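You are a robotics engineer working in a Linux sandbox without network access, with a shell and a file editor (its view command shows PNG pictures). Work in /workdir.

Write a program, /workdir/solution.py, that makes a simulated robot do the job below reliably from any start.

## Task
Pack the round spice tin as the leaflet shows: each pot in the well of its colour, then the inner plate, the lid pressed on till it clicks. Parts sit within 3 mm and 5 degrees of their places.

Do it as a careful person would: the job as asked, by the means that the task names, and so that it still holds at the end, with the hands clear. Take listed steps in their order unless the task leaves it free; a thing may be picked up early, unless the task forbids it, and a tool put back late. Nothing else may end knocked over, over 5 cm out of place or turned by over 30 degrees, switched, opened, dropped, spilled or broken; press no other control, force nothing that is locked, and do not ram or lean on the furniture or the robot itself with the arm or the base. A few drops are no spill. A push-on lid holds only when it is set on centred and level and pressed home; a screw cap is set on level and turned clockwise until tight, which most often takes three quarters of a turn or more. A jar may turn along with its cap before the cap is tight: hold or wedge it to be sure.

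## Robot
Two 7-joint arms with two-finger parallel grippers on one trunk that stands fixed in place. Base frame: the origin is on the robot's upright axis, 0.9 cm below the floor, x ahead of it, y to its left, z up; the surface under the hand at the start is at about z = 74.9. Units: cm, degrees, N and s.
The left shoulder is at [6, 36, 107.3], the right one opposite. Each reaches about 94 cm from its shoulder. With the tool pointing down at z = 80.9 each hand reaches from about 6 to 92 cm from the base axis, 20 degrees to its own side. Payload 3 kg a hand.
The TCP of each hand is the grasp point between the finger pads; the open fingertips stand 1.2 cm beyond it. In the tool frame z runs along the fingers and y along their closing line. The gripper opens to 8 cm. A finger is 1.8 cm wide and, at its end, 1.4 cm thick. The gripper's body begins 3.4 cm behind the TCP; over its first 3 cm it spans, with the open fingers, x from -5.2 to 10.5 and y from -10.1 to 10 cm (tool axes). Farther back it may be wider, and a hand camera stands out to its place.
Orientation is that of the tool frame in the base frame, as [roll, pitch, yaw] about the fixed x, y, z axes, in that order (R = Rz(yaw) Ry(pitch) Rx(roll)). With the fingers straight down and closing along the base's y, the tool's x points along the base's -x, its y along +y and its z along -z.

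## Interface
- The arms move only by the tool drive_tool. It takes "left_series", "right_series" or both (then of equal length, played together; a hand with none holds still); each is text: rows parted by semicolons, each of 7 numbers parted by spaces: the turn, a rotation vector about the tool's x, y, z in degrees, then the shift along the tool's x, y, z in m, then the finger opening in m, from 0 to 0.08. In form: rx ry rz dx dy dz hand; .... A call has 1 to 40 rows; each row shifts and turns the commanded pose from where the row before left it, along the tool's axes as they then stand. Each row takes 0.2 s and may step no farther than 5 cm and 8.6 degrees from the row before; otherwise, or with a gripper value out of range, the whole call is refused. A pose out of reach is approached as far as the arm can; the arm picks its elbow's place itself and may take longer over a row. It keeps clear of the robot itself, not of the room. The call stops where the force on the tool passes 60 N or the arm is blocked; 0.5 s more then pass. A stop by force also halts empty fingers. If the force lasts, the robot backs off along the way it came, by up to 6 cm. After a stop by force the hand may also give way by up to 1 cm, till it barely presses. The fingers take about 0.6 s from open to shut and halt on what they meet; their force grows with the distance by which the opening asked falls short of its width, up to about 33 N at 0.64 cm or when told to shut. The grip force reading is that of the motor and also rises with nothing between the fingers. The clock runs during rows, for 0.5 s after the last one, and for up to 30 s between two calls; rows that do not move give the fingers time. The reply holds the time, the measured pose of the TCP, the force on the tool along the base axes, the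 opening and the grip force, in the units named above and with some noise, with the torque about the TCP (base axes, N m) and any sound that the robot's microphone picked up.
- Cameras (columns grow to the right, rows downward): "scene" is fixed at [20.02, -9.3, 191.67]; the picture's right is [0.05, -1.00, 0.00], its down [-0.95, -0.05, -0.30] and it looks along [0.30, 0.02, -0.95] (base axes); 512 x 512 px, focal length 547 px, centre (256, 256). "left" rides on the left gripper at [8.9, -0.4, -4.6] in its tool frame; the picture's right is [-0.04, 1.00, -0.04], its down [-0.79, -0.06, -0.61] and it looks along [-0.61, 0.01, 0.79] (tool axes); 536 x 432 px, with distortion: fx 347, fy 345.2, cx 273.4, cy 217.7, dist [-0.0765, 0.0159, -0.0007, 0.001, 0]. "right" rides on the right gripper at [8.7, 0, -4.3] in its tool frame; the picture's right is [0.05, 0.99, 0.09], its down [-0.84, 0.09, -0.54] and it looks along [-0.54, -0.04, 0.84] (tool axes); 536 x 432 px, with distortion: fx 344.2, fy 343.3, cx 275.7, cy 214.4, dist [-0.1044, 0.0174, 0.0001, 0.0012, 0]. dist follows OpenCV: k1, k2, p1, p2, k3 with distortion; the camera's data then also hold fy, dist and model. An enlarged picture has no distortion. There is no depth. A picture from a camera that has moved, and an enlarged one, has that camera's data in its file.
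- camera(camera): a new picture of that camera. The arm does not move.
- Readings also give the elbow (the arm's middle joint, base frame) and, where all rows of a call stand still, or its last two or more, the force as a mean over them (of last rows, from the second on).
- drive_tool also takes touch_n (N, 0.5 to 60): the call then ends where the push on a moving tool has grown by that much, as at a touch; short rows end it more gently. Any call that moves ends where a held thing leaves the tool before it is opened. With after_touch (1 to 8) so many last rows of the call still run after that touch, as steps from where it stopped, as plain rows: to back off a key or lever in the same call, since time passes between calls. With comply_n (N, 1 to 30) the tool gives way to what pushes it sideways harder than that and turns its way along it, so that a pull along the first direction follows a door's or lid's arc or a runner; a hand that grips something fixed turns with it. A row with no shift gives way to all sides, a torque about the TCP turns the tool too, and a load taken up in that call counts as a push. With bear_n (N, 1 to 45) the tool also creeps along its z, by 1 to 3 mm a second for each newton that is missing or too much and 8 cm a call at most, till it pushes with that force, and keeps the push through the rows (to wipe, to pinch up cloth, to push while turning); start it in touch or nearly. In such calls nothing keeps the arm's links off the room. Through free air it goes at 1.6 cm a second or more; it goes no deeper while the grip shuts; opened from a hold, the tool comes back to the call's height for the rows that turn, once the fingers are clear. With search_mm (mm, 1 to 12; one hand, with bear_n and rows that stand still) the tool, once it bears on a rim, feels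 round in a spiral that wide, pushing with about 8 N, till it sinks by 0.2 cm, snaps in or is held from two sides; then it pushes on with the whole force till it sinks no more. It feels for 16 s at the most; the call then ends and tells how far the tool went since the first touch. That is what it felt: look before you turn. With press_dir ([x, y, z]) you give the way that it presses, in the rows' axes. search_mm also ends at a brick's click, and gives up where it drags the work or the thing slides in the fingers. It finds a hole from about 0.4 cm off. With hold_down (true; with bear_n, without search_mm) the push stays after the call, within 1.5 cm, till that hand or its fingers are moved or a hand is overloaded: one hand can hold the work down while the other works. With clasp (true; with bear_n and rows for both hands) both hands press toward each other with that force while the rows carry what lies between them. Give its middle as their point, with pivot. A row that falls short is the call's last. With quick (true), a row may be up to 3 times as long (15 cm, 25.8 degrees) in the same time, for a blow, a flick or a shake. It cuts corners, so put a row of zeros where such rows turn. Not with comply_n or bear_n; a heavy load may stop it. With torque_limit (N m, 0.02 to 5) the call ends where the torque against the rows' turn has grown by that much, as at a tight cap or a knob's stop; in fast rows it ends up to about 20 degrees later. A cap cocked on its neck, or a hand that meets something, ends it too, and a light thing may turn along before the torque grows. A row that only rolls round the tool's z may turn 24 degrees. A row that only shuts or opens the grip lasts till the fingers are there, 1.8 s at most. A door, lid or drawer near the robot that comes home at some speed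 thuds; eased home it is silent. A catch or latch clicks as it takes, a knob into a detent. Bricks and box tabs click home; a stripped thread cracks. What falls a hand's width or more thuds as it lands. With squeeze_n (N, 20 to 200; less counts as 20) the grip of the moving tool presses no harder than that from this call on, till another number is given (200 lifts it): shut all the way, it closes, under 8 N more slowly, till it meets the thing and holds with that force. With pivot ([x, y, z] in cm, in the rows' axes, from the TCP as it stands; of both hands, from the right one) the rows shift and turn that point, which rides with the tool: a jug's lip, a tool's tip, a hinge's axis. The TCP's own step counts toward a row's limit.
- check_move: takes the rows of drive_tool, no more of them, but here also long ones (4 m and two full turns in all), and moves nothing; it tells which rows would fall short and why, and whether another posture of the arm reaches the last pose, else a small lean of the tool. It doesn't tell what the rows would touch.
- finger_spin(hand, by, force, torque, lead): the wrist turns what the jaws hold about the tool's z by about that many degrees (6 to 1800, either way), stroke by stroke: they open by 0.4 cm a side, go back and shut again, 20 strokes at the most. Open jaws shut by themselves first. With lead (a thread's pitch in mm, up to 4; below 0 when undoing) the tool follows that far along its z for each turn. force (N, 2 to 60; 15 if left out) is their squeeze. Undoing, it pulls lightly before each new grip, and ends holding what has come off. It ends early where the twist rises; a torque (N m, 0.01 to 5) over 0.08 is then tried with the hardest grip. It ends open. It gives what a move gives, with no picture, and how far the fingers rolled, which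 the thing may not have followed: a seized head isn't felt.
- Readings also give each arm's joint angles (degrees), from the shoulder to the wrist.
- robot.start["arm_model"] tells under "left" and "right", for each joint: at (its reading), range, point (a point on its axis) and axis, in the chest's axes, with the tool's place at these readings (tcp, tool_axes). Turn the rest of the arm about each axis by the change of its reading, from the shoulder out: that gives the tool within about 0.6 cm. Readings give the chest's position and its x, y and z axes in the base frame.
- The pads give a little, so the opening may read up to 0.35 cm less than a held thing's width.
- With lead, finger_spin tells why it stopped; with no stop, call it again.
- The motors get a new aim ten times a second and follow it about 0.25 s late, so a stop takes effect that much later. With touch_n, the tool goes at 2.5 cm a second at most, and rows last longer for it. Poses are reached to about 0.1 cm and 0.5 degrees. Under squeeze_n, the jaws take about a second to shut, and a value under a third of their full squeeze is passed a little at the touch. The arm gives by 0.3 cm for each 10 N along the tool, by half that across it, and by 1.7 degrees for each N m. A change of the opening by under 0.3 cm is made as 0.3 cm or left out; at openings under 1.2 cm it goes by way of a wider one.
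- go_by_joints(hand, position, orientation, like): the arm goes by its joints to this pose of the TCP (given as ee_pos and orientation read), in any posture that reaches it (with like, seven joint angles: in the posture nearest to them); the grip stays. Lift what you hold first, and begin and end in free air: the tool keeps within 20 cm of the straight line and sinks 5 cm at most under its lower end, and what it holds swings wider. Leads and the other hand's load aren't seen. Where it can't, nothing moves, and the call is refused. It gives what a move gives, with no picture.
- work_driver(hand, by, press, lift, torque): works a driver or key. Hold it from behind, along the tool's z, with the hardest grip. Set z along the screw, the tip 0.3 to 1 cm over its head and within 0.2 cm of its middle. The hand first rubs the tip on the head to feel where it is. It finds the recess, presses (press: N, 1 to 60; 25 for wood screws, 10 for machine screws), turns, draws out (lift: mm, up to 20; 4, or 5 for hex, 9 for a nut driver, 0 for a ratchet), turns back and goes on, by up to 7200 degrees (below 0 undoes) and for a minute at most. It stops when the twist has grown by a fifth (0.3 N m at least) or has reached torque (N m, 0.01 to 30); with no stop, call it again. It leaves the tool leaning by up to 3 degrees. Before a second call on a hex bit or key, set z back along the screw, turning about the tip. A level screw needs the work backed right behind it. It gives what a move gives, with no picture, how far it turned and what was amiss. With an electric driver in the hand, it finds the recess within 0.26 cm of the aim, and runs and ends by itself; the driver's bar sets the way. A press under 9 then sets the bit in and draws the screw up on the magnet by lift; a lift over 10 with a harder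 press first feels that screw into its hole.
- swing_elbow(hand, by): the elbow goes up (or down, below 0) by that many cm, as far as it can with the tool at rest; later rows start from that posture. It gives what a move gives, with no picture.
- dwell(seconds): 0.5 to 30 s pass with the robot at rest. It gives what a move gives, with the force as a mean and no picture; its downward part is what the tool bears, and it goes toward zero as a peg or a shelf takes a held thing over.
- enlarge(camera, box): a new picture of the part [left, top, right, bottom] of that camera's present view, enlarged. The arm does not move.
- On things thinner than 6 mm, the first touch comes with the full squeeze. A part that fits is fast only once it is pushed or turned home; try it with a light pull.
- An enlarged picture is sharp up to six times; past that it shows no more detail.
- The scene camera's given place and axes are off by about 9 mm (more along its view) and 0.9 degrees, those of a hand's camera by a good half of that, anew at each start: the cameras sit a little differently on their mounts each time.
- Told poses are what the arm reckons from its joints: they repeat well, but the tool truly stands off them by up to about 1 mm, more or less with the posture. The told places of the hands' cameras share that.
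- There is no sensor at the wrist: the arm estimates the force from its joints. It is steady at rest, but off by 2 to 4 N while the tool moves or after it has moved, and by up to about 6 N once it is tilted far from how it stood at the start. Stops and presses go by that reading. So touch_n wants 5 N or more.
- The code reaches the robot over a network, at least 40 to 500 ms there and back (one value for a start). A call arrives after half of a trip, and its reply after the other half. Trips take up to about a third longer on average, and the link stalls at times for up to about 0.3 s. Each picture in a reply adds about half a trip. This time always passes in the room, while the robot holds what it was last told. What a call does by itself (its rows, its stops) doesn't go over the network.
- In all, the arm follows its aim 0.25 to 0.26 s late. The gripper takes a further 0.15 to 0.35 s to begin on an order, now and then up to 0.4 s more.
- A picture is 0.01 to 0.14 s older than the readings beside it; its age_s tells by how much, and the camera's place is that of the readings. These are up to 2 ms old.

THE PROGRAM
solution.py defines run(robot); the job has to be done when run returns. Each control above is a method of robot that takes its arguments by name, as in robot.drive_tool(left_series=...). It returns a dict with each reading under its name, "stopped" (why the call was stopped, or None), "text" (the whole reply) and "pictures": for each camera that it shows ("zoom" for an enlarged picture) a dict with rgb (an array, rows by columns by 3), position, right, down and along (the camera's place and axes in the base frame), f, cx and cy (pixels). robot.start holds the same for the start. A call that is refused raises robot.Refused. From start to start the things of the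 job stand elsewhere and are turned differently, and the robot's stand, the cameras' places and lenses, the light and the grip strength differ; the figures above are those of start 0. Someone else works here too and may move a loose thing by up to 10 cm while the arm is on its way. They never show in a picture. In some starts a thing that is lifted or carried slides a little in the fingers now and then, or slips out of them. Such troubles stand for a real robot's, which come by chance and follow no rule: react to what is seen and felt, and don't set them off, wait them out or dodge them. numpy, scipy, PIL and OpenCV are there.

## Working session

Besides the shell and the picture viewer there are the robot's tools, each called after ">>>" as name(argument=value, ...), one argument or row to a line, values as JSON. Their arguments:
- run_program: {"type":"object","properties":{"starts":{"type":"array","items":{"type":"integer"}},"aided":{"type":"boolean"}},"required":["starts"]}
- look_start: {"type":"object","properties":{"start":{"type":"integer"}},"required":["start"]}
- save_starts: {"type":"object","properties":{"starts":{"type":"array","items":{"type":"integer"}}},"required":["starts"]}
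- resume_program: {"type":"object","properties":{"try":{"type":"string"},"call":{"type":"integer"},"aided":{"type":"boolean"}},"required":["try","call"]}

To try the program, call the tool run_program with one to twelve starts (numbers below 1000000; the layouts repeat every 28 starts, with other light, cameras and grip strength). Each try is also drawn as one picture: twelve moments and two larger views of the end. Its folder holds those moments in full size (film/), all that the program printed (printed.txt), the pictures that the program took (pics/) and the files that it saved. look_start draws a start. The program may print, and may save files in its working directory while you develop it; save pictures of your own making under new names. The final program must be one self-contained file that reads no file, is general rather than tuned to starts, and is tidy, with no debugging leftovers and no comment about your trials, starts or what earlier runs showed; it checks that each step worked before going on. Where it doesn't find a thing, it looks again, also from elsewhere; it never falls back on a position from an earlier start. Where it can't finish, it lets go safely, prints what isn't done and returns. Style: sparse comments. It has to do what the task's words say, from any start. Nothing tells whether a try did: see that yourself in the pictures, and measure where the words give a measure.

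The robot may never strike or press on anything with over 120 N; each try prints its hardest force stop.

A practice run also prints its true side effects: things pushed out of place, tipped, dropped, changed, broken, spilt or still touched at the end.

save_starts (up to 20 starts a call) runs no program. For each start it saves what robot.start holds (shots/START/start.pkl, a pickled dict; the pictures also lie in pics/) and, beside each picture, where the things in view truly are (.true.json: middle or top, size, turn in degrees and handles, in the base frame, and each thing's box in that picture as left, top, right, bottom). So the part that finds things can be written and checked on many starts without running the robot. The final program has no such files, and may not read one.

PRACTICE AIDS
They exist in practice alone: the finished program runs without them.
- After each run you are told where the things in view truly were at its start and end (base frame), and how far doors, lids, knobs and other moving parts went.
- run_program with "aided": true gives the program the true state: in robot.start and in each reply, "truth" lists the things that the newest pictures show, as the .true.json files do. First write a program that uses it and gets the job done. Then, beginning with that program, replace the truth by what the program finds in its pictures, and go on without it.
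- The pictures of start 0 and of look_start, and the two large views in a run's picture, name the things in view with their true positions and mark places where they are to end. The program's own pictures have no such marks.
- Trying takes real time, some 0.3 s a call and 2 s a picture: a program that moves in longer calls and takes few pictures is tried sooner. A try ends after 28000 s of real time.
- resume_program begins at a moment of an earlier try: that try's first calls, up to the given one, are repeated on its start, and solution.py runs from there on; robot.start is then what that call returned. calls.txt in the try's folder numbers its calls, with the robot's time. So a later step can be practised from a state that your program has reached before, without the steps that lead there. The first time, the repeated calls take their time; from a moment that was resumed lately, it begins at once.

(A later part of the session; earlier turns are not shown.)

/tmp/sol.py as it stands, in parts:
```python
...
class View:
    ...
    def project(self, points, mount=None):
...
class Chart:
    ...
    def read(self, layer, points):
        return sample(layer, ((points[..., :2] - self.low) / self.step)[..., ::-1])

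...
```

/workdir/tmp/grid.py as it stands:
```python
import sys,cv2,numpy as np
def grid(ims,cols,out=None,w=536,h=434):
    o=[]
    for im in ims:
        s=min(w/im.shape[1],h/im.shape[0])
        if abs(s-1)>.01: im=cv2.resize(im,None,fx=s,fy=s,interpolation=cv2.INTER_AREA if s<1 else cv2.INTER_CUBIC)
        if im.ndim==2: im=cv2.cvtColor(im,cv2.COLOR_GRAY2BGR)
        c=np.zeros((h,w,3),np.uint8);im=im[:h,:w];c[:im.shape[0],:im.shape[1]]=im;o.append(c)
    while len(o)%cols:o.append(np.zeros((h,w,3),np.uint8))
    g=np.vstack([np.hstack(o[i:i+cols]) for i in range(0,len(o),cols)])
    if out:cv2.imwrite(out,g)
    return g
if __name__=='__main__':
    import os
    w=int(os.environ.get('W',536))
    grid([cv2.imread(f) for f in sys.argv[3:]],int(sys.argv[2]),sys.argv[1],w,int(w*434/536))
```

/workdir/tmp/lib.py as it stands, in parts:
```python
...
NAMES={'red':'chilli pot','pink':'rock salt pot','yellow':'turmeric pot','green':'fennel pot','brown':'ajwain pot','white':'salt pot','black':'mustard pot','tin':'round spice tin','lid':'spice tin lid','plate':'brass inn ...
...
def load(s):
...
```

```bash
cd /workdir/tmp; for s in 21 22 23 24 25; do echo == $s; awk '/INJECT/{b=""} {b=b"\n"$0} END{print b}' ../runs/014_start$s/log.txt | grep -E "INJECT|fallen|grasp|see|TOUCH|changed|relay|blocked" | head -13 | sed 's/; the commanded pose.*//; s/stopped in //; s/the force on the tool changed by as much as was asked/TOUCH/; s/ (left hand)//; s/ (right hand)//' | cut -c1-140; done; cat > a.py <<'E'
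from lib import *
from replay import draw
ims=[]
for s in (21,22,23,24,25):
    r=f'014_start{s}';L=open(f'/workdir/runs/{r}/log.txt').read().split('INJECT')[-1].split('\n');l=[l for l in L if 'fallen' in l][0];c=int(l.split()[0]);n=l.split()[2]
    T,V,W=load(r);vs=[v for v in V if v.call<=c][-3:]
    for v in vs:
        t=[x.truth[NAMES[n]] for x in vs if NAMES[n] in x.truth][-1];u=v.project(np.array(t['centre']))
        ims.append(cv2.getRectSubPix(v.rgb.astype(np.uint8)[...,::-1].copy(),(220,220),tuple(map(float,u))))
    print(t)
grid(ims[0::3]+ims[1::3]+ims[2::3],5,'g.png',330,330)
E
python3 a.py
```

```text
== 21
117 INJECT brown [-3.31 10.34 15.43]
130  fallen brown 3 0.80 0.43 [49.10 8.12 78.57] 166.03 err[-2.27 -18.31 -0.15] tilt 140
130 grasp brown 637.86 left -167.77 135.00 5.48 44.60 0.00 False
132  see brown 0.17 0.20 [0.82 0.13 0.00] err[-1.46 -18.17 -0.15] tilt 140
141  fallen brown 3 0.81 0.50 [48.74 7.69 77.79] 154.82 err[-2.20 -18.39 -0.76] tilt 140
141 grasp brown 841.51 left -190.93 135.00 5.48 40.40 0.00 False
143  see brown 0.33 0.36 [0.68 0.15 0.00] err[-1.52 -18.24 -0.76] tilt 140
152  fallen brown 3 0.78 0.43 [48.56 7.69 77.77] 151.56 err[-2.24 -18.39 -0.71] tilt 140
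152 grasp brown 853.93 right 221.85 135.00 5.48 40.35 0.00 False
157  see brown 0.35 0.35 [0.87 0.16 0.00] err[-1.37 -18.23 -0.71] tilt 140
168  fallen brown 3 0.79 0.47 [48.68 7.79 77.74] 153.74 err[-2.19 -18.41 -0.79] tilt 140
168 grasp brown 863.80 left -197.29 135.00 5.48 40.38 0.00 False
170  see brown 0.34 0.37 [-0.18 0.19 0.00] err[-2.37 -18.23 -0.79] tilt 140
== 22
136 INJECT pink [-1.76 -7.55 15.22]
149  fallen pink 3 1.00 0.78 [69.46 -22.07 77.82] 116.09 err[0.01 -0.15 0.20] tilt 114
149 grasp pink 278.23 right -103.76 120.00 5.39 44.01 0.00 False
151  see pink 0.69 0.63 [0.05 0.14 0.00] err[0.05 -0.01 0.20] tilt 114
153  see pink 0.72 0.67 [-0.04 -0.03 0.00] err[0.01 -0.05 0.20] tilt 114
154   drive right 20 [69.82 -20.60 82.80] [-0.04 -0.25 4.93] [-0.90 0.00 0.50] 6.56 row 8: TOUCH
163  fallen pink 3 1.02 0.75 [69.48 -22.09 77.76] 115.93 err[0.02 -0.16 0.15] tilt 114
163 grasp pink 307.02 right 76.20 -110.00 5.39 44.02 0.00 False
165  see pink 0.70 0.70 [-0.06 0.00 0.00] err[-0.04 -0.16 0.15] tilt 114
167  see pink 0.70 0.72 [0.02 -0.00 0.00] err[-0.02 -0.16 0.15] tilt 114
168   drive right 20 [69.89 -20.01 80.36] [0.02 0.30 2.54] [0.50 0.80 -1.00] 6.52 row 15: TOUCH
179  fallen pink 3 1.01 0.77 [69.48 -22.12 77.78] 116.04 err[0.01 -0.09 0.16] tilt 114
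179 grasp pink 348.62 right -103.41 120.00 5.39 44.01 0.00 False
== 23
126 INJECT pink [3.34 6.32 15.23]
139  fallen pink 3 1.04 0.84 [60.59 22.66 80.01] 139.33 err[0.05 0.04 0.16] tilt 140
139 grasp pink 353.11 left 37.29 135.00 5.44 44.01 0.00 False
141  see pink 0.63 0.83 [-0.02 -0.04 -0.00] err[0.03 -0.00 0.16] tilt 140
143  see pink 0.72 0.88 [-0.02 -0.01 0.00] err[0.01 -0.01 0.16] tilt 140
144   drive left 20 [59.55 21.71 80.00] [0.06 -0.09 0.57] [-1.70 -2.00 1.60] 6.70 row 20: TOUCH
147  relay 2.18 [72.58 25.35 78.76] 44.93
150   drive left 17 [72.64 25.37 79.19] [0.06 0.02 1.63] [-2.20 -1.20 -0.10] 5.25 row 8: TOUCH
162  fallen pink 3 1.27 0.77 [73.09 25.89 77.70] 90.33 err[0.14 -0.00 0.09] tilt 90
162 grasp pink 53.08 left -121.66 -90.00 5.44 40.00 0.00 False
164  see pink 0.82 0.85 [-0.04 0.05 0.00] err[0.10 0.05 0.09] tilt 90
166  see pink 0.82 0.85 [-0.04 0.02 -0.00] err[0.06 0.07 0.09] tilt 90
169  relay 1.36 [71.44 24.84 77.66] -0.23
== 24
144 INJECT red [-1.25 -7.82 15.30]
157  fallen red 3 0.91 0.77 [65.67 -3.76 79.58] 140.94 err[0.00 -0.04 0.18] tilt 140
157 grasp red 359.99 left -125.27 135.00 5.43 44.02 0.00 False
159  see red 0.55 0.62 [0.00 0.02 0.00] err[0.01 -0.02 0.18] tilt 140
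161  see red 0.55 0.67 [0.03 0.01 0.00] err[0.04 -0.01 0.18] tilt 140
162   drive left 20 [66.63 -2.47 80.51] [0.17 0.19 1.55] [-0.80 1.30 0.90] 6.58 row 18: TOUCH
171  fallen red 3 0.85 0.81 [65.70 -3.78 79.61] 140.79 err[0.03 -0.05 0.22] tilt 140
171 grasp red 404.89 left -124.90 135.00 5.43 44.02 0.00 False
175  see red 0.57 0.56 [0.03 0.06 0.00] err[0.05 0.01 0.22] tilt 140
177  see red 0.59 0.77 [-0.00 0.00 0.00] err[0.05 0.01 0.22] tilt 140
178   drive left 20 [66.56 -2.50 80.60] [0.08 0.14 1.60] [-0.10 0.30 0.10] 6.60 row 17: TOUCH
187  fallen red 3 0.83 0.76 [65.70 -3.79 79.60] 141.05 err[0.02 0.04 0.21] tilt 140
187 grasp red 473.89 left -124.56 135.00 5.43 44.02 0.00 False
== 25
125 INJECT green [6.75 -5.07 14.95]
139  fallen green 3 0.88 0.81 [61.17 -18.60 76.71] 89.91 err[0.05 -0.22 -0.19] tilt 90
139 grasp green 358.19 right -22.92 90.00 5.32 44.00 0.00 False
141  see green 0.58 0.76 [0.06 0.01 -0.00] err[0.11 -0.21 -0.19] tilt 90
143  see green 0.63 0.62 [0.03 -0.01 0.00] err[0.14 -0.22 -0.19] tilt 90
144   drive right 20 [59.56 -17.90 83.16] [0.05 -0.04 5.55] [-0.30 0.80 0.60] 6.50 row 5: TOUCH
155  fallen green 3 0.92 0.80 [61.19 -18.59 76.76] 90.07 err[0.07 -0.23 -0.14] tilt 90
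155 grasp green 351.48 right 157.36 -90.00 5.32 44.00 0.00 False
157  see green 0.81 0.89 [-0.10 0.09 0.00] err[-0.03 -0.13 -0.14] tilt 90
159  see green 0.74 0.82 [0.06 0.02 0.00] err[0.03 -0.11 -0.14] tilt 90
160   drive right 20 [59.37 -17.72 83.16] [-0.02 0.03 5.50] [-2.30 0.50 -0.30] 6.50 row 6: TOUCH
169  fallen green 3 0.93 0.81 [61.17 -18.60 76.71] 89.71 err[0.06 -0.23 -0.17] tilt 90
169 grasp green 416.62 right -22.84 80.00 1.42 10.74 0.00 False
{'name': 'ajwain pot', 'centre': [52.0, 26.4, 76.2], 'size': [5.5, 5.5, 5.2], 'yaw': -148.0, 'tilt': 140, 'foot_top_z': [71.8, 80.7]}
{'name': 'rock salt pot', 'centre': [70.0, -19.7, 76.5], 'size': [5.4, 5.4, 5.1], 'yaw': 97.0, 'tilt': 114, 'foot_top_z': [72.7, 80.4]}
{'name': 'rock salt pot', 'centre': [59.2, 21.6, 77.9], 'size': [5.5, 5.5, 5.2], 'yaw': 128.0, 'tilt': 140, 'foot_top_z': [74.1, 81.7]}
{'name': 'chilli pot', 'centre': [66.6, -2.4, 77.4], 'size': [5.4, 5.4, 5.1], 'yaw': 20.0, 'tilt': 140, 'foot_top_z': [73.1, 81.8]}
{'name': 'fennel pot', 'centre': [58.8, -17.4, 76.9], 'size': [5.3, 5.3, 5.0], 'yaw': 67.0, 'tilt': 90, 'foot_top_z': [73.3, 80.4]}
```

View /workdir/tmp/g.png

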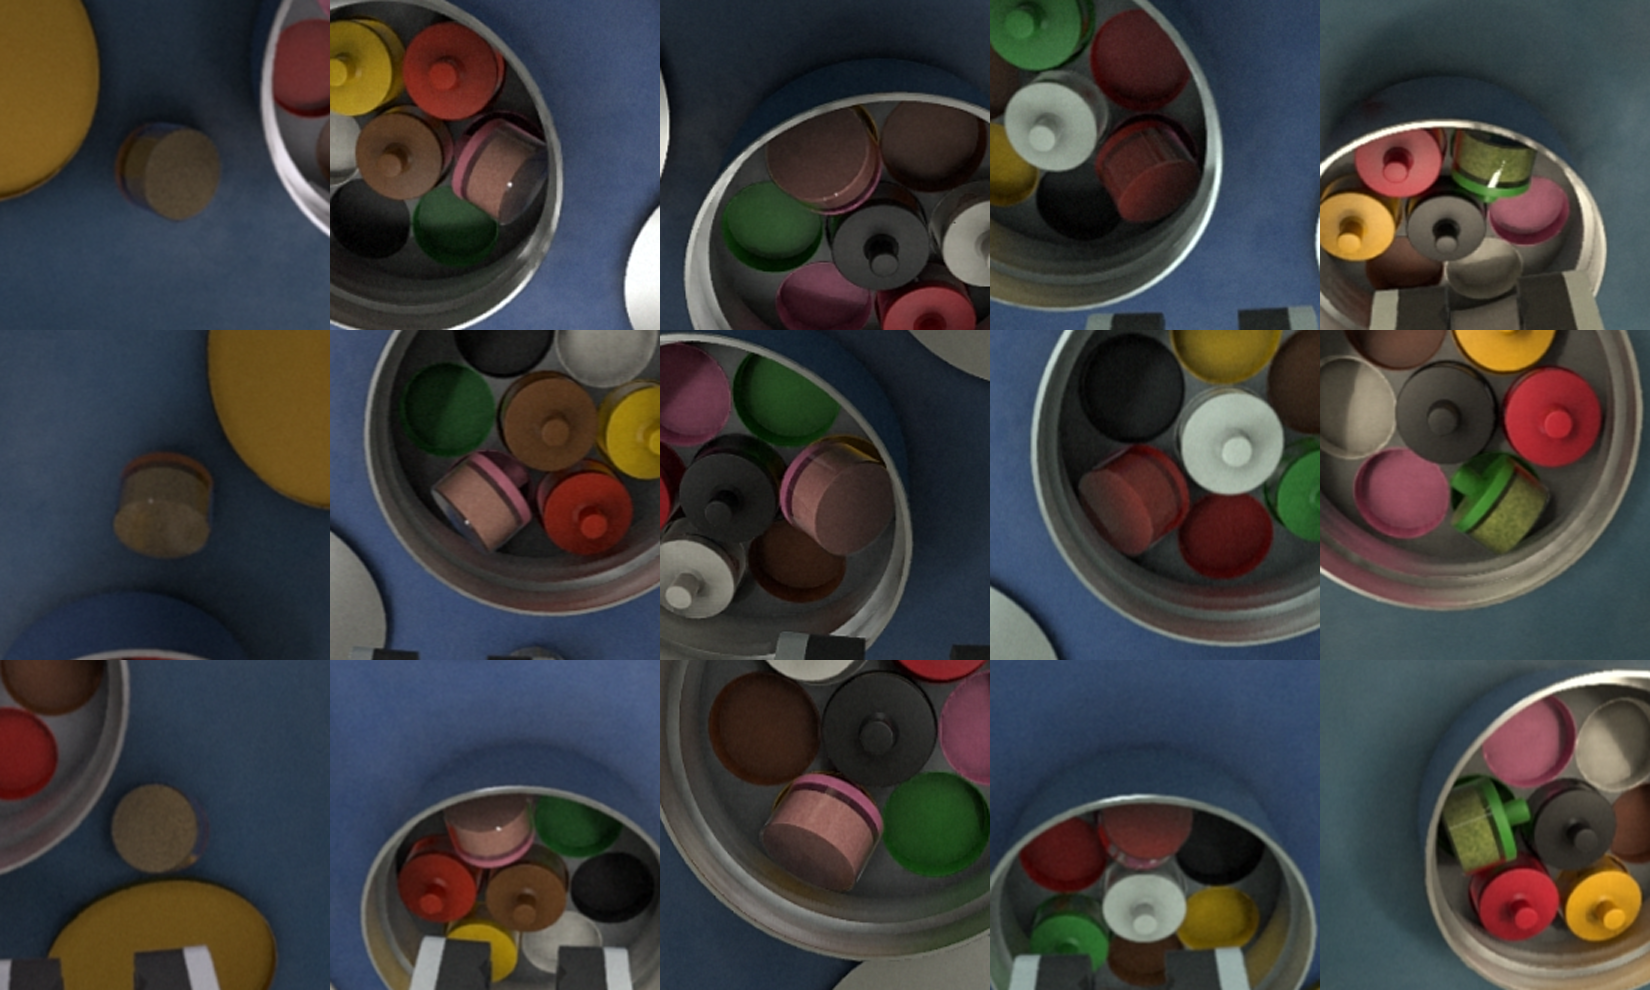

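```bash
cd /workdir && ls && wc -l src/* && cat src/a_core.py
```

```text
base.py
build.py
pics
runs
shots
solution.py
src
start0
tmp
  366 src/a_core.py
  206 src/b_find.py
   89 src/b_g_fallen.py
  178 src/b_map.py
  125 src/c_world.py
  361 src/d_motion.py
  527 src/e_job.py
 1852 total
"""Packs the spice tin: pots in the leaflet's order, then the inner plate, then the lid.

Lengths are in cm, in the base frame. Parts are described for a tin of radius 10;
the common scale, the table's height and the cameras' mounts are measured on the spot.
"""
import contextlib
import itertools
import re
from collections import namedtuple

import cv2
import numpy as np
from scipy import ndimage
from scipy.optimize import least_squares, linear_sum_assignment
from scipy.spatial.distance import cdist
from scipy.spatial.transform import Rotation, Slerp

UP = np.array([0.0, 0.0, 1.0])
SIDES = {"left": 1, "right": -1}
FINGERTIP, PALM = 1.2, 3.4

# A ring is a circular edge: radius, height, and the half on which a camera above sees it.
# A drum is a solid piece: inner and outer radius, bottom and top.
FAR, ALL, NEAR = -1, 0, 1
Shape = namedtuple("Shape", "radius top face knob height seat rings drums")
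POT = Shape(2.8, 3.56, 3.6, 0.75, 5.3, 0.6,
            ((2.8, 3.56, FAR), (2.8, 2.92, NEAR), (2.66, 0.2, NEAR), (0.75, 5.27, FAR)),
            ((0, 2.68, 0, 2.92), (0, 2.8, 2.92, 3.6), (0, 0.75, 3.6, 5.3)))
PLATE = Shape(9.5, 1.0, 0.4, 0.9, 2.1, 6.2,
              ((9.48, 1.0, FAR), (9.48, 0.18, NEAR), (0.85, 2.05, FAR)),
              ((0, 9.5, 0, 0.4), (9.2, 9.5, 0.4, 1.0), (0, 0.9, 0.4, 2.1)))
LID = Shape(10.05, 1.0, 1.0, 1.2, 3.2, 8.0,
            ((10.07, 0.94, FAR), (10.07, 0.85, NEAR), (1.16, 3.13, FAR)),
            ((0, 10.05, 0, 1.0), (0, 1.2, 1.0, 3.2)))
TIN = Shape(10.0, 8.7, 8.7, 0.0, 8.7, 0.0,
            ((10.01, 8.7, FAR), (10.01, 8.55, NEAR), (9.73, 8.7, FAR), (9.68, 8.72, NEAR)),
            ((0, 10.0, 0, 0.6), (9.7, 10.0, 0.6, 8.75), (9.2, 9.7, 5.8, 6.2)))
WELL_PITCH, WELL_RADIUS, WELL_TOP = 6.23, 3.05, 2.0
LEDGE_RADIUS = 9.2
WELLS = np.array([[0, 0, 0]] + [[WELL_PITCH * np.cos(a), WELL_PITCH * np.sin(a), 0]
                                for a in np.radians(range(0, 360, 60))])
COLOURS = {"red": (142, 34, 30), "pink": (178, 102, 131), "yellow": (163, 129, 20),
           "green": (46, 104, 48), "brown": (88, 56, 36), "white": (172, 172, 172),
           "black": (33, 33, 33)}


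class Trouble(Exception):
    """A step did not work out."""


def norm(v):
    return np.linalg.norm(v, axis=-1)


def unit(v):
    return v / (norm(v)[..., None] + 1e-12)


def wrap(angle):
    return (angle + np.pi) % (2 * np.pi) - np.pi


def bearing(v):
    return np.arctan2(v[..., 1], v[..., 0])


def turn(vector):
    return cv2.Rodrigues(np.asarray(vector, float))[0]


def turn_vector(matrix):
    return Rotation.from_matrix(matrix).as_rotvec()


def heading(angle):
    return np.stack([np.cos(angle), np.sin(angle), np.zeros_like(angle, float)], -1)


def around(count):
    return heading(np.linspace(0, 2 * np.pi, count, endpoint=False))


def lattice(*axes):
    return np.stack(np.meshgrid(*axes, indexing="ij"), -1)


def span(reach, step):
    count = int(round(reach / step))
    return np.arange(-count, count + 1) * step


def at_height(point, z):
    return np.array([point[0], point[1], z], float)


def sample(image, pixels):
    flat = pixels.reshape(-1, 2).astype(np.float32)
    count = len(flat)
    width = min(max(count, 1), 4096)
    block = np.zeros((count // width + 1, width, 2), np.float32)
    block.reshape(-1, 2)[:count] = flat
    out = cv2.remap(image, block, None, cv2.INTER_LINEAR, borderMode=cv2.BORDER_REPLICATE)
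    return out.reshape(-1, *image.shape[2:])[:count].reshape(pixels.shape[:-1] + image.shape[2:])


class Part:
    """A round part; pos is the middle of its underside."""

    def __init__(self, name, shape, pos, scale, spin=(0.0, 0.0, 0.0)):
        self.name, self.shape, self.scale = name, shape, scale
        self.pos, self.spin = np.array(pos, float), np.array(spin, float)

    def moved(self, pos, spin=None):
        return Part(self.name, self.shape, pos, self.scale, self.spin if spin is None else spin)

    @property
    def radius(self):
        return self.shape.radius * self.scale

    @property
    def axis(self):
        return turn(self.spin)[:, 2]

    @property
    def tilt(self):
        return np.degrees(np.arccos(np.clip(self.axis[2], -1, 1)))

    def place(self, local):
        return self.pos + self.scale * np.asarray(local) @ turn(self.spin).T

    def local(self, points):
        return (points - self.pos) @ turn(self.spin) / self.scale

    @property
    def bottom(self):
        """The height of its lowest point."""
        slant = np.sqrt(max(1 - self.axis[2] ** 2, 0))
        return min(self.place(z * UP)[2] - radius * self.scale * slant
                   for _, radius, *ends in self.shape.drums for z in ends)

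    def swung(self, vector):
        """Turned about its knob."""
        knob = (self.shape.height - 0.6) * UP
        turned = self.moved(self.pos, turn_vector(turn(vector) @ turn(self.spin)))
        return turned.moved(self.pos + self.place(knob) - turned.place(knob))

    def gap(self, points, exact=False):
        """The points' distance from the cylinder round the part, or from the part itself."""
        local = self.local(points)
        out, z = norm(local[..., :2]), local[..., 2]
        drums = self.shape.drums if exact else [(0, self.shape.radius, 0, self.shape.height)]
        return self.scale * np.min([np.hypot(out - np.clip(out, inner, outer), z - np.clip(z, low, high))
                                    for inner, outer, low, high in drums], axis=0)

    def rims(self):
        return self.place(np.vstack([radius * around(int(14 * radius)) + z * UP
                                     for inner, outer, low, high in self.shape.drums
                                     for radius in (inner, outer) for z in (low, high)]))

    def hides(self, eye, points):
        """Which of the points lie behind this part as seen from eye."""
        eye, points = self.local(eye), self.local(points)
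        ray = eye - points
        rise = np.where(abs(ray[..., 2]) < 1e-6, 1e-6, ray[..., 2])
        nearest = -(points[..., :2] * ray[..., :2]).sum(-1) / ((ray[..., :2] ** 2).sum(-1) + 1e-9)

        def level(z):
            return np.clip((z - points[..., 2]) / rise, 0, 1)

        def off_axis(t):
            return norm(points[..., :2] + t[..., None] * ray[..., :2])

        def meets(radius, top):
            low, high = np.minimum(level(0), level(top)), np.maximum(level(0), level(top))
            return (high > low) & (off_axis(np.clip(nearest, low, high)) < radius + 0.15)

        solid = meets(self.shape.radius, self.shape.top)
        if self.shape != TIN:
            return solid | meets(self.shape.knob, self.shape.height)
        walled = (off_axis(level(TIN.top)) > 9.55) | (
            (off_axis(level(PLATE.seat)) > LEDGE_RADIUS - 0.15) & (points[..., 2] < PLATE.seat - 0.3))
        return np.where(norm(points[..., :2]) < 9.7, walled, solid)

    def outline(self, view, others=(), wells=True):
        """Local points and tangents of the edges that this view should show, and their share of all."""
        points, tangents = contour(self.shape, self.local(view.eye), wells)
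        placed = self.place(points)
        keep = view.shows(placed, [p for p in others if p.name != self.name])
        if self.shape == TIN:
            keep &= (points[:, 2] > WELL_TOP + 1) | ~self.hides(view.eye, placed)
        return points[keep], tangents[keep], keep.mean()


def contour(shape, eye, wells=False):
    """Points and tangents of a shape's edges as seen from eye, all in the shape's frame."""
    rings = [(np.zeros(3), *ring) for ring in shape.rings]
    if shape == TIN and wells:
        rings += [(middle, WELL_RADIUS, WELL_TOP, ALL) for middle in WELLS]
    points, tangents = [], []
    for middle, radius, z, side in rings:
        if eye[2] < z:
            side = NEAR if z > 0.5 else ALL
        out = around(int(30 * radius ** 0.7))
        out = out[(out @ (eye - middle) - radius) * side >= 0]
        points.append(middle + radius * out + z * UP)
        tangents.append(np.cross(UP, out))
    aside = norm(eye[:2])
    for (_, radius, low, high), side in itertools.product(shape.drums, (-1, 1)):
        if radius < min(aside, 3):
            levels = np.arange(high - 0.2, low + 0.2, -0.25 * norm(eye) / aside)
            points.append(radius * heading(bearing(eye) + side * np.arccos(radius / aside)) + levels[:, None] * UP)
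            tangents.append(np.tile(UP, (len(levels), 1)))
    points, tangents = np.vstack(points), np.vstack(tangents)
    behind = (points[:, 2] > shape.face) & ((points[:, 2] - shape.face) * aside < (shape.face - eye[2]) * shape.radius)
    return points[~behind], tangents[~behind]


class Camera:
    """What is learnt about a camera: its mount's error (shift, turn) and its colour cast."""

    def __init__(self):
        self.mount = np.zeros(6)
        self.gain = np.ones(3, np.float32)


class View:
    def __init__(self, picture, camera, tool=None):
        self.camera, self.tool = camera, tool
        self.rgb = picture["rgb"].astype(np.float32)
        self.told_eye = np.array(picture["position"], float)
        u, _, v = np.linalg.svd(np.array([picture["right"], picture["down"], picture["along"]], float))
        self.told_axes = u @ v
        self.focal = np.array([picture["f"], picture.get("fy", picture["f"])])
        self.centre = np.array([picture["cx"], picture["cy"]]) - 0.5
        self.dist = np.array(picture.get("dist", np.zeros(5)), float)
        self.fields = {}
        self.mask_fingers()

    def mask_fingers(self, margin=0.25):
        self.clear = np.zeros(self.rgb.shape[:2], np.uint8)
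        self.clear[3:-3, 3:-3] = 255
        if self.tool is None:
            return
        pos, axes, opening = self.tool
        for side, (low, high, thick) in itertools.product((-1, 1), ((-1, FINGERTIP, 1.5), (-3.4, -1, 3.2))):
            box = lattice([-1 - margin, 1 + margin], side * (opening / 2 + np.array([-margin, thick + margin])),
                          [low, high + margin]).reshape(-1, 3)
            corners = np.clip(self.project(pos + box @ axes.T), -3000, 3000).astype(np.int32)
            cv2.fillConvexPoly(self.clear, cv2.convexHull(corners), 0)

    @property
    def eye(self):
        return self.told_eye + self.camera.mount[:3] @ self.told_axes

    def project(self, points, mount=None):
        mount = self.camera.mount if mount is None else mount
        q = (points - self.told_eye - mount[:3] @ self.told_axes) @ (turn(mount[3:]) @ self.told_axes).T
        depth = np.maximum(q[..., 2], 1e-2)
        x, y = q[..., 0] / depth, q[..., 1] / depth
        k1, k2, p1, p2, k3 = self.dist
        r2 = np.minimum(x * x + y * y, 2.2)
        gain = 1 + r2 * (k1 + r2 * (k2 + r2 * k3)) + 2 * np.clip(p1 * y + p2 * x, -0.01, 0.01)
        return np.stack([x * gain + p2 * r2, y * gain + p1 * r2], -1) * self.focal + self.centre

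    def pixel_size(self, point):
        return norm(point - self.eye) / self.focal[0]

    def shows(self, points, parts=()):
        seen = sample(self.clear, self.project(points)) > 250
        for part in parts:
            seen &= ~part.hides(self.eye, points)
        return seen

    def colours(self, points):
        return sample(self.rgb, self.project(points)) * self.camera.gain

    def field(self, blur):
        if blur not in self.fields:
            self.fields[blur] = edge_field(self.rgb, blur) * (self.clear[..., None] > 0)
        return self.fields[blur]

    def normals(self, points, tangents):
        along = self.project(points + 0.01 * tangents) - self.project(points)
        return unit(along[:, ::-1] * [-1, 1])

    def agreement(self, points, normals, blur=0.8):
        """From -1 to 1: how clearly an edge with the given normal runs through each point."""
        doubled = np.stack([normals[:, 0] ** 2 - normals[:, 1] ** 2, 2 * normals.prod(1)], -1)
        return (sample(self.field(blur), self.project(points)) * doubled).sum(-1)

    def edges(self, points, normals, reach):
        """The nearest clear edge across each point, in pixels, and whether there is one."""
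        steps = span(reach + 2, 0.25)
        start = self.project(points)
        line = start[:, None] + steps[:, None] * normals[:, None]
        beside = (normals[:, ::-1] * [-1, 1])[:, None]
        profile = sum(sample(self.rgb, line + k * beside) for k in (-1.2, 0, 1.2)) / 3
        slope = 4 * norm(ndimage.gaussian_filter1d(profile, 2.4, axis=1, order=1, mode="nearest"))
        peak = (slope == ndimage.maximum_filter1d(slope, 7, axis=1)) & (abs(steps) <= reach)
        merit = slope * peak * np.exp(-(steps / reach) ** 2)
        row, best = np.arange(len(start)), np.clip(merit.argmax(1), 1, len(steps) - 2)
        before, here, after = (slope[row, best + k] for k in (-1, 0, 1))
        shift = steps[best] + 0.25 * np.clip((after - before) / (2 * (2 * here - before - after) + 1e-6), -1, 1)
        found = start + shift[:, None] * normals
        return found, peak[row, best] & (here > 3.5) & (sample(self.clear, found) > 250)


def edge_field(rgb, blur):
    """Edge direction as (cos 2a, sin 2a), fading out where the contrast is low."""
    image = cv2.GaussianBlur(np.sqrt(rgb + 10), (0, 0), blur)
    gx, gy = (cv2.Sobel(image, -1, *order, scale=(blur + 0.5) / 8) for order in ((1, 0), (0, 1)))
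    xx, yy, xy = (cv2.transform(a, np.ones((1, 3))) for a in (gx * gx, gy * gy, gx * gy))
    return np.stack([xx - yy, 2 * xy], -1) / (xx + yy + 0.09)[..., None]


def match(view, part, reach, others=(), rise=0.0, wells=True):
    """Slides the part's outline over the picture; gives the best place and its score."""
    local, tangents, _ = part.outline(view, others, wells)
    if len(local) < 12:
        return part, 0.0
    stride = 1 + len(local) // 220
    points = part.place(local[::stride])
    normals = view.normals(points, tangents[::stride] @ turn(part.spin).T)
    pixel = view.pixel_size(points.mean(0))
    blur = 0.8 if pixel > 0.08 else 1.6
    step = 1.2 * blur * pixel
    shifts = lattice(span(reach, step), span(reach, step), span(rise, 2 * step)).reshape(-1, 3)
    scores = view.agreement(points + shifts[:, None], normals, blur).mean(1)
    return part.moved(part.pos + shifts[scores.argmax()]), scores.max()


def trace(view, part, reach, others=(), wells=True):
    """Pairs outline points with picture edges: local points, pixels, normals, number sought."""
    local, tangents, _ = part.outline(view, others, wells)
    if not len(local):
        return local, np.zeros((0, 2)), np.zeros((0, 2)), 0
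    points = part.place(local)
    normals = view.normals(points, tangents @ turn(part.spin).T)
    pixels, found = view.edges(points, normals, reach)
    return local[found], pixels[found], normals[found], len(local)


def refine(views, part, freedom, others=(), frame=np.eye(3), reaches=(4, 2.5, 1.5)):
    """Fits the pose to the edges; gives it with the share of the outline that lies on edges.

    freedom: about how far the part may shift (cm) along the frame's axes and turn (rad) about them.
    """
    freedom = np.array(freedom, float)
    free = freedom > 0

    def posed(x):
        change = np.zeros(6)
        change[free] = x * freedom[free]
        return part.moved(part.pos + frame @ change[:3]).swung(frame @ change[3:])

    def misfit(x):
        trial = posed(x)
        return np.concatenate([((view.project(trial.place(local)) - pixels) * normals).sum(1)
                               for view, (local, pixels, normals, _) in zip(views, traces)] + [0.5 * x])

    x = np.zeros(free.sum())
    for reach in reaches:
        traces = [trace(view, posed(x), reach, others) for view in views]
        x = least_squares(misfit, x, loss="soft_l1", f_scale=0.3, xtol=1e-4, ftol=1e-5).x
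    sought = sum(t[3] for t in traces)
    return posed(x), (abs(misfit(x)[:-len(x)]) < 0.9).sum() / max(sought, 20)
```

```bash
cd /workdir && cat src/b_find.py src/b_g_fallen.py
```

```text
class Chart:
    """A level grid over the table; rows run along x, columns along y."""

    def __init__(self, step, low=(15.0, -90.0), high=(120.0, 90.0)):
        self.step, self.low = step, np.array(low, float)
        self.xy = lattice(np.arange(low[0], high[0], step), np.arange(low[1], high[1], step))

    def level(self, z):
        return np.dstack([self.xy, np.full(self.xy.shape[:2], z)])

    def read(self, layer, points):
        return sample(layer, ((points[..., :2] - self.low) / self.step)[..., ::-1])

    def peaks(self, layer, floor, gap, count):
        size = 2 * int(gap / self.step) + 1
        rows, cols = np.nonzero((layer == ndimage.maximum_filter(layer, size)) & (layer > floor))
        best = np.argsort(-layer[rows, cols])[:count]
        return list(zip(rows[best], cols[best]))

    def circles(self, view, z, radii):
        """For each radius, how well a level circle at height z round each cell lies on edges."""
        pixels = view.project(self.level(z))
        blur = self.step / view.pixel_size(at_height(view.eye, z)) / 2.5
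        seen = cv2.erode(sample(view.clear, pixels), np.ones((3, 3))) > 250
        field = edge_field(sample(cv2.GaussianBlur(view.rgb, (0, 0), blur), pixels), 0.7) * seen[..., None]
        scores = []
        for radius in np.asarray(radii) / self.step:
            offsets = lattice(*[span(radius + 2, 1)] * 2)
            angle = 2 * np.arctan2(offsets[..., 0], offsets[..., 1])
            ring = np.maximum(0, 1 - abs(norm(offsets) - radius))
            ring /= ring.sum()
            total = cv2.filter2D(field[..., 0], -1, ring * np.cos(angle), borderType=cv2.BORDER_CONSTANT)
            total += cv2.filter2D(field[..., 1], -1, ring * np.sin(angle), borderType=cv2.BORDER_CONSTANT)
            scores.append(total)
        return np.array(scores), seen


def tone(rgb):
    """Two colour ratios and the brightness, as logarithms."""
    log = np.log(np.asarray(rgb, np.float32) + 12)
    return np.stack([log[..., 0] - log[..., 1], log[..., 2] - log[..., 1], log.max(-1)], -1)


def shade(rgb):
    """A colour's hue and saturation, with its brightness counting for little."""
    rgb = np.asarray(rgb, np.float32) + 4
    top = rgb.max(-1, keepdims=True)
    return np.concatenate([rgb / top, 0.3 * np.log(top)], -1)


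def colour_gaps(rgb):
    """How far a colour lies from each of COLOURS."""
    return norm(shade(rgb)[..., None, :] - shade(list(COLOURS.values())))


def colour_name(rgb):
    return list(COLOURS)[colour_gaps(rgb).argmin()]


def face_colour(view, middle, radius, others=()):
    points = middle + radius * np.concatenate([share * around(16) for share in (0.55, 0.7, 0.85)])
    seen = view.shows(points, others)
    return np.median(view.colours(points[seen]), axis=0) if seen.mean() > 0.3 else None


def name_disc(view, middle, radius):
    """Tells the tin, the plate and the lid apart by what lies inside a large circle."""
    points = middle + radius * np.concatenate([share * around(40) for share in np.arange(0.25, 0.9, 0.1)])
    seen = view.shows(points)
    if seen.mean() < 0.5:
        return None
    red, blue, light = tone(view.colours(points[seen])).T
    if np.mean((blue < -0.55) & (red > 0) & (red < 0.75)) > 0.85:
        return "plate"
    if np.mean(np.hypot(red - np.median(red), blue - np.median(blue)) < 0.1) > 0.85:
        knob = middle + lattice(span(2, 0.25), span(2, 0.25), [1.0]).reshape(-1, 3)
        dark = np.mean(tone(view.colours(knob))[:, 2] < np.median(light) - 0.5)
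        return "lid" if dark > 0.1 and np.hypot(np.median(red), np.median(blue)) < 0.3 else None
    hues = [red > 0.8, (red < -0.4) & (blue < -0.3), (blue < -0.8) & (red < 0.6), (red > 0.3) & (blue > 0.1)]
    return "tin" if sum(hue.mean() > 0.015 for hue in hues) >= 2 else None


def find_discs(view, table):
    """The tin, plate and lid as they appear in one view."""
    chart, radii, found = Chart(0.4), np.arange(8.2, 11.5, 0.25), {}
    for z, shapes in ((TIN.top, {"tin": TIN}), (LID.top, {"plate": PLATE, "lid": LID})):
        scores, _ = chart.circles(view, table + z, radii)
        for cell in chart.peaks(scores.max(0), 0.42, 6, 5):
            radius = radii[scores[:, cell[0], cell[1]].argmax()]
            name = name_disc(view, at_height(chart.xy[cell], table + z), radius)
            if name in shapes and name not in found:
                found[name] = Part(name, shapes[name], at_height(chart.xy[cell], table),
                                   radius / shapes[name].radius)
    return list(found.values())


def judge_pot(views, pot, others):
    """The score of the pot's outline and its colour in each view that shows enough of it."""
    scores, colours = [], []
    others = [p for p in others if p.name != pot.name]
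    for view in views:
        if not view.shows(pot.place(POT.top * UP)):
            continue
        local, tangents, share = pot.outline(view, others)
        colour = face_colour(view, pot.place(POT.top * UP), pot.radius, others)
        if share > 0.55 and colour is not None:
            points = pot.place(local)
            scores.append(view.agreement(points, view.normals(points, tangents)).mean())
            colours.append(colour)
    return np.array(scores), np.array(colours)


def find_pots(views, table, scale, others, chart):
    """The best upright pot of each colour that stands on the table within the chart."""
    total, count = 0, 0
    for view in views:
        scores, seen = chart.circles(view, table + 3.3 * scale, [POT.radius * scale])
        total, count = total + scores[0] * seen, count + seen
    best = {}
    for cell in chart.peaks(total / np.maximum(count, 1), 0.25, 2, 40):
        pot = Part("pot", POT, at_height(chart.xy[cell], table), scale)
        if any(norm((pot.pos - p.pos)[:2]) < p.radius + pot.radius - 1 for p in others):
            continue
        showing = [view for view in views if view.shows(pot.place(POT.top * UP))]
        pot, share = refine(showing, pot, [1, 1, 0, 0, 0, 0], others, reaches=(4, 1.5))
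        scores, colours = judge_pot(showing, pot, others)
        if len(scores) < min(2, len(views)):
            continue
        good = scores >= np.median(scores)
        gaps = np.quantile(colour_gaps(colours[good]), 0.3, axis=0)
        pot.name = list(COLOURS)[gaps.argmin()]
        merit = scores[good].mean() + share - 1.5 * gaps.min()
        DEBUG(pot, scores[good].mean(), share, gaps.min(), merit, np.median(colours[good], axis=0))
        if merit > best.get(pot.name, (0.95,))[0]:
            best[pot.name] = merit, pot
    return {name: pot for name, (_, pot) in best.items()}


def adjust(sightings, table, scale, tolerance, rounds=8):
    """Fits the cameras' mounts, the table's height, the scale and the parts' places together.

    A sighting is (view, part, local points, pixels, normals); the parts stand on the table.
    """
    cameras = list({id(s[0].camera): s[0].camera for s in sightings}.values())
    parts = list({id(s[1]): s[1] for s in sightings}.values())
    spread = np.array([0.5] * 3 + [0.008] * 3)
    split = 2 + 6 * len(cameras)

    def misfit(values, view, part, local, pixels, normals):
        points = [values[8], values[9], values[0]] + values[1] * local @ turn(values[10] * UP).T
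        gaps = ((view.project(points, values[2:8] * spread) - pixels) * normals).sum(1)
        return gaps * view.pixel_size(part.pos) / tolerance

    x = np.concatenate([[table, scale]] + [c.mount / spread for c in cameras]
                       + [[*p.pos[:2], p.spin[2]] for p in parts])
    pull, damping = np.zeros(len(x)), np.full(len(x), 0.01)
    pull[2:split], damping[split + 2::3] = 1, 1e5
    for _ in range(rounds):
        normal, slope = np.diag(pull + damping), pull * x
        for sighting in sightings:
            used = np.r_[0, 1, 2 + 6 * cameras.index(sighting[0].camera) + np.arange(6),
                         split + 3 * parts.index(sighting[1]) + np.arange(3)]
            gaps = misfit(x[used], *sighting)
            rates = np.array([misfit(x[used] + nudge, *sighting) - gaps for nudge in 1e-4 * np.eye(11)]) / 1e-4
            weighted = rates / (1 + gaps ** 2)
            normal[np.ix_(used, used)] += weighted @ rates.T
            slope[used] += weighted @ gaps
        x -= np.linalg.solve(normal, slope)
    for camera, mount in zip(cameras, x[2:split].reshape(-1, 6)):
        camera.mount = mount * spread
    for part, (px, py, yaw) in zip(parts, x[split:].reshape(-1, 3)):
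        part.pos, part.spin, part.scale = np.array([px, py, x[0]]), yaw * UP, x[1]
    return x[0], x[1]


def turn_of_wells(views, tin, others=()):
    """The tin, turned by up to 30 degrees so that its wells lie on those in the pictures."""
    def score(trial):
        total = 0.0
        for view in views:
            local, tangents, _ = trial.outline(view, others)
            points = trial.place(local)
            total += view.agreement(points, view.normals(points, tangents @ turn(trial.spin).T), 1.6).sum()
        return total

    return max((tin.moved(tin.pos, tin.spin + a * UP) for a in np.radians(span(30, 2))), key=score)


def name_wells(views, tin, others=()):
    """The well's number for each colour."""
    found = []
    for middle in WELLS:
        colours = [face_colour(view, tin.place(middle + WELL_TOP * UP), 2.6 * tin.scale, [tin, *others])
                   for view in views]
        colours = [c for c in colours if c is not None]
        if not colours:
            raise Trouble("a well can't be seen")
        found.append(np.mean(colours, axis=0))
    costs = colour_gaps(np.array(found) * np.mean(list(COLOURS.values())) / np.mean(found))
    numbers, colours = linear_sum_assignment(costs)
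    DEBUG(costs[numbers, colours])
    if costs[numbers, colours].max() > 0.45:
        raise Trouble("the wells' colours are unclear")
    return {list(COLOURS)[c]: int(n) for n, c in zip(numbers, colours)}


class PoseSearch:
    """Finds a part in any pose: random poses are scored on edges and colour, and the best are improved."""

    TINTS = {**COLOURS, "plate": (125, 95, 30), "lid": (125, 125, 125)}
    ELEVATIONS = np.radians(np.arange(-85, 90, 10))

    def __init__(self, views, part, table, others):
        self.views, self.part, self.table, self.others = views, part, table, others
        self.random = np.random.default_rng(0)
        self.middle = part.shape.top / 2 * UP
        self.patterns = np.array([self.pattern(elevation) for elevation in self.ELEVATIONS])
        self.tints = []
        for view in views:
            gaps = norm(shade(cv2.GaussianBlur(view.rgb, (0, 0), 1) * view.camera.gain) - shade(self.TINTS[part.name]))
            self.tints.append(np.clip((0.36 - gaps) / 0.18, 0, 1) * (view.clear > 0))

    def pattern(self, elevation):
        """Seen from this elevation: 40 points on edges, their 40 tangents, 16 on the part's colour, 24 off it."""
        shape, sight = self.part.shape, np.array([np.cos(elevation), 0, np.sin(elevation)])
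        points, tangents = contour(shape, self.middle + 27 * sight)
        some = np.linspace(0, len(points) - 1, 40).astype(int)
        near = shape.radius * heading(np.linspace(-1.2, 1.2, 16))
        face = shape.radius * around(16) * np.tile([[0.55], [0.88]], (8, 1)) + shape.top * UP
        beyond = 1.13 * shape.radius * around(24) + shape.top * UP
        if shape == POT:
            beyond[:, 2] += np.where(beyond[:, 0] > 0, -1.2, 0.3)
        tinted = face if elevation > 0.2 else near + (shape.top - 0.33) * UP
        return self.part.scale * np.vstack([points[some] - self.middle, tangents[some],
                                            tinted - self.middle, beyond - self.middle])

    def half_height(self, axes):
        upright = abs(axes[:, 2])
        return self.part.radius * np.sqrt(1 - upright ** 2) + self.middle[2] * self.part.scale * upright

    def score(self, middles, axes, blur):
        total = 0
        for view, tint in zip(self.views, self.tints):
            sight = unit(view.eye - middles)
            rise = (sight * axes).sum(1)
            ahead = unit(sight - rise[:, None] * axes)
            pattern = self.patterns[abs(np.arcsin(rise)[:, None] - self.ELEVATIONS).argmin(1)]
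            pattern = pattern @ np.stack([ahead, np.cross(axes, ahead), axes], 1)
            points = (middles[:, None] + pattern[:, :40]).reshape(-1, 3)
            edges = view.agreement(points, view.normals(points, pattern[:, 40:80].reshape(-1, 3)), blur)
            tinted = sample(tint, view.project(middles[:, None] + pattern[:, 80:]))
            total += edges.reshape(-1, 40).mean(1) + 0.6 * tinted[:, :16].mean(1) - 0.3 * tinted[:, 16:].mean(1)
        sunk = self.table - 0.3 + self.half_height(axes) - middles[:, 2]
        cuts = [0.85 * self.middle[2] * self.part.scale - other.gap(middles, True) for other in self.others]
        return total / len(self.views) - np.maximum(np.max([sunk, *cuts], axis=0), 0)

    def scatter(self, centre, reach, count):
        """Random poses on the table or on the other parts; those are kept that have the right colour near."""
        axes = unit(self.random.normal(size=(count, 3)))
        if self.part.shape != POT:
            axes = unit(axes + 1.02 * UP)
        axes[::8] = UP * (1 - 1e-9)
        middles = at_height(centre, self.table) + self.random.uniform(-reach, reach, (count, 3)) * [1, 1, 0]
        props = [(other.gap(middles + [0, 0, other.pos[2] - self.table]) < self.part.radius)
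                 * (other.place(other.shape.height * UP)[2] - self.table) for other in self.others]
        lift = np.max(props, axis=0) * self.random.uniform(-0.2, 1, count).clip(0)
        middles[:, 2] += self.half_height(axes) + lift
        caps = middles + 0.8 * self.middle[2] * self.part.scale * axes
        tinted = sum(sample(cv2.GaussianBlur(cv2.dilate(tint, np.ones((35, 35))), (0, 0), 8), view.project(caps))
                     for view, tint in zip(self.views, self.tints))
        kept = np.argsort(-tinted + self.random.uniform(0, 0.3, count))[:count // 8]
        return middles[kept], axes[kept]

    def find(self, centre, reach=13):
        middles, axes = self.scatter(centre, reach, 480000)
        scores = np.concatenate([self.score(*batch, 2.4) for batch in zip(np.split(middles, 30), np.split(axes, 30))])
        for count, blur, steps in ((1200, 2.4, np.geomspace(0.2, 0.06, 16)), (300, 1.6, np.geomspace(0.1, 0.02, 30)),
                                   (40, 0.8, np.geomspace(0.04, 0.004, 60))):
            kept = np.argsort(-scores)[:count]
            middles, axes = middles[kept], axes[kept]
            scores = self.score(middles, axes, blur)
            for step in steps:
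                shifted = middles + self.random.normal(0, 0.7 * step * self.part.radius, middles.shape)
                turned = unit(axes + self.random.normal(0, step, axes.shape))
                trial = self.score(shifted, turned, blur)
                better = trial > scores
                middles[better], axes[better], scores[better] = shifted[better], turned[better], trial[better]
        middle, axis = middles[scores.argmax()], axes[scores.argmax()]
        guess = self.part.moved(middle - self.middle[2] * self.part.scale * axis,
                                unit(np.cross(UP, axis)) * np.arccos(axis[2]))
        found, share = refine(self.views, guess, [0.3, 0.3, 0.3, 0.1, 0.1, 0], self.others, turn(guess.spin), (3, 1.5))
        DEBUG(" fallen", self.part.name, len(self.views), scores.max(), share, found.pos, found.tilt, ERR(found))
        return found if scores.max() + share > 1.15 else None
```

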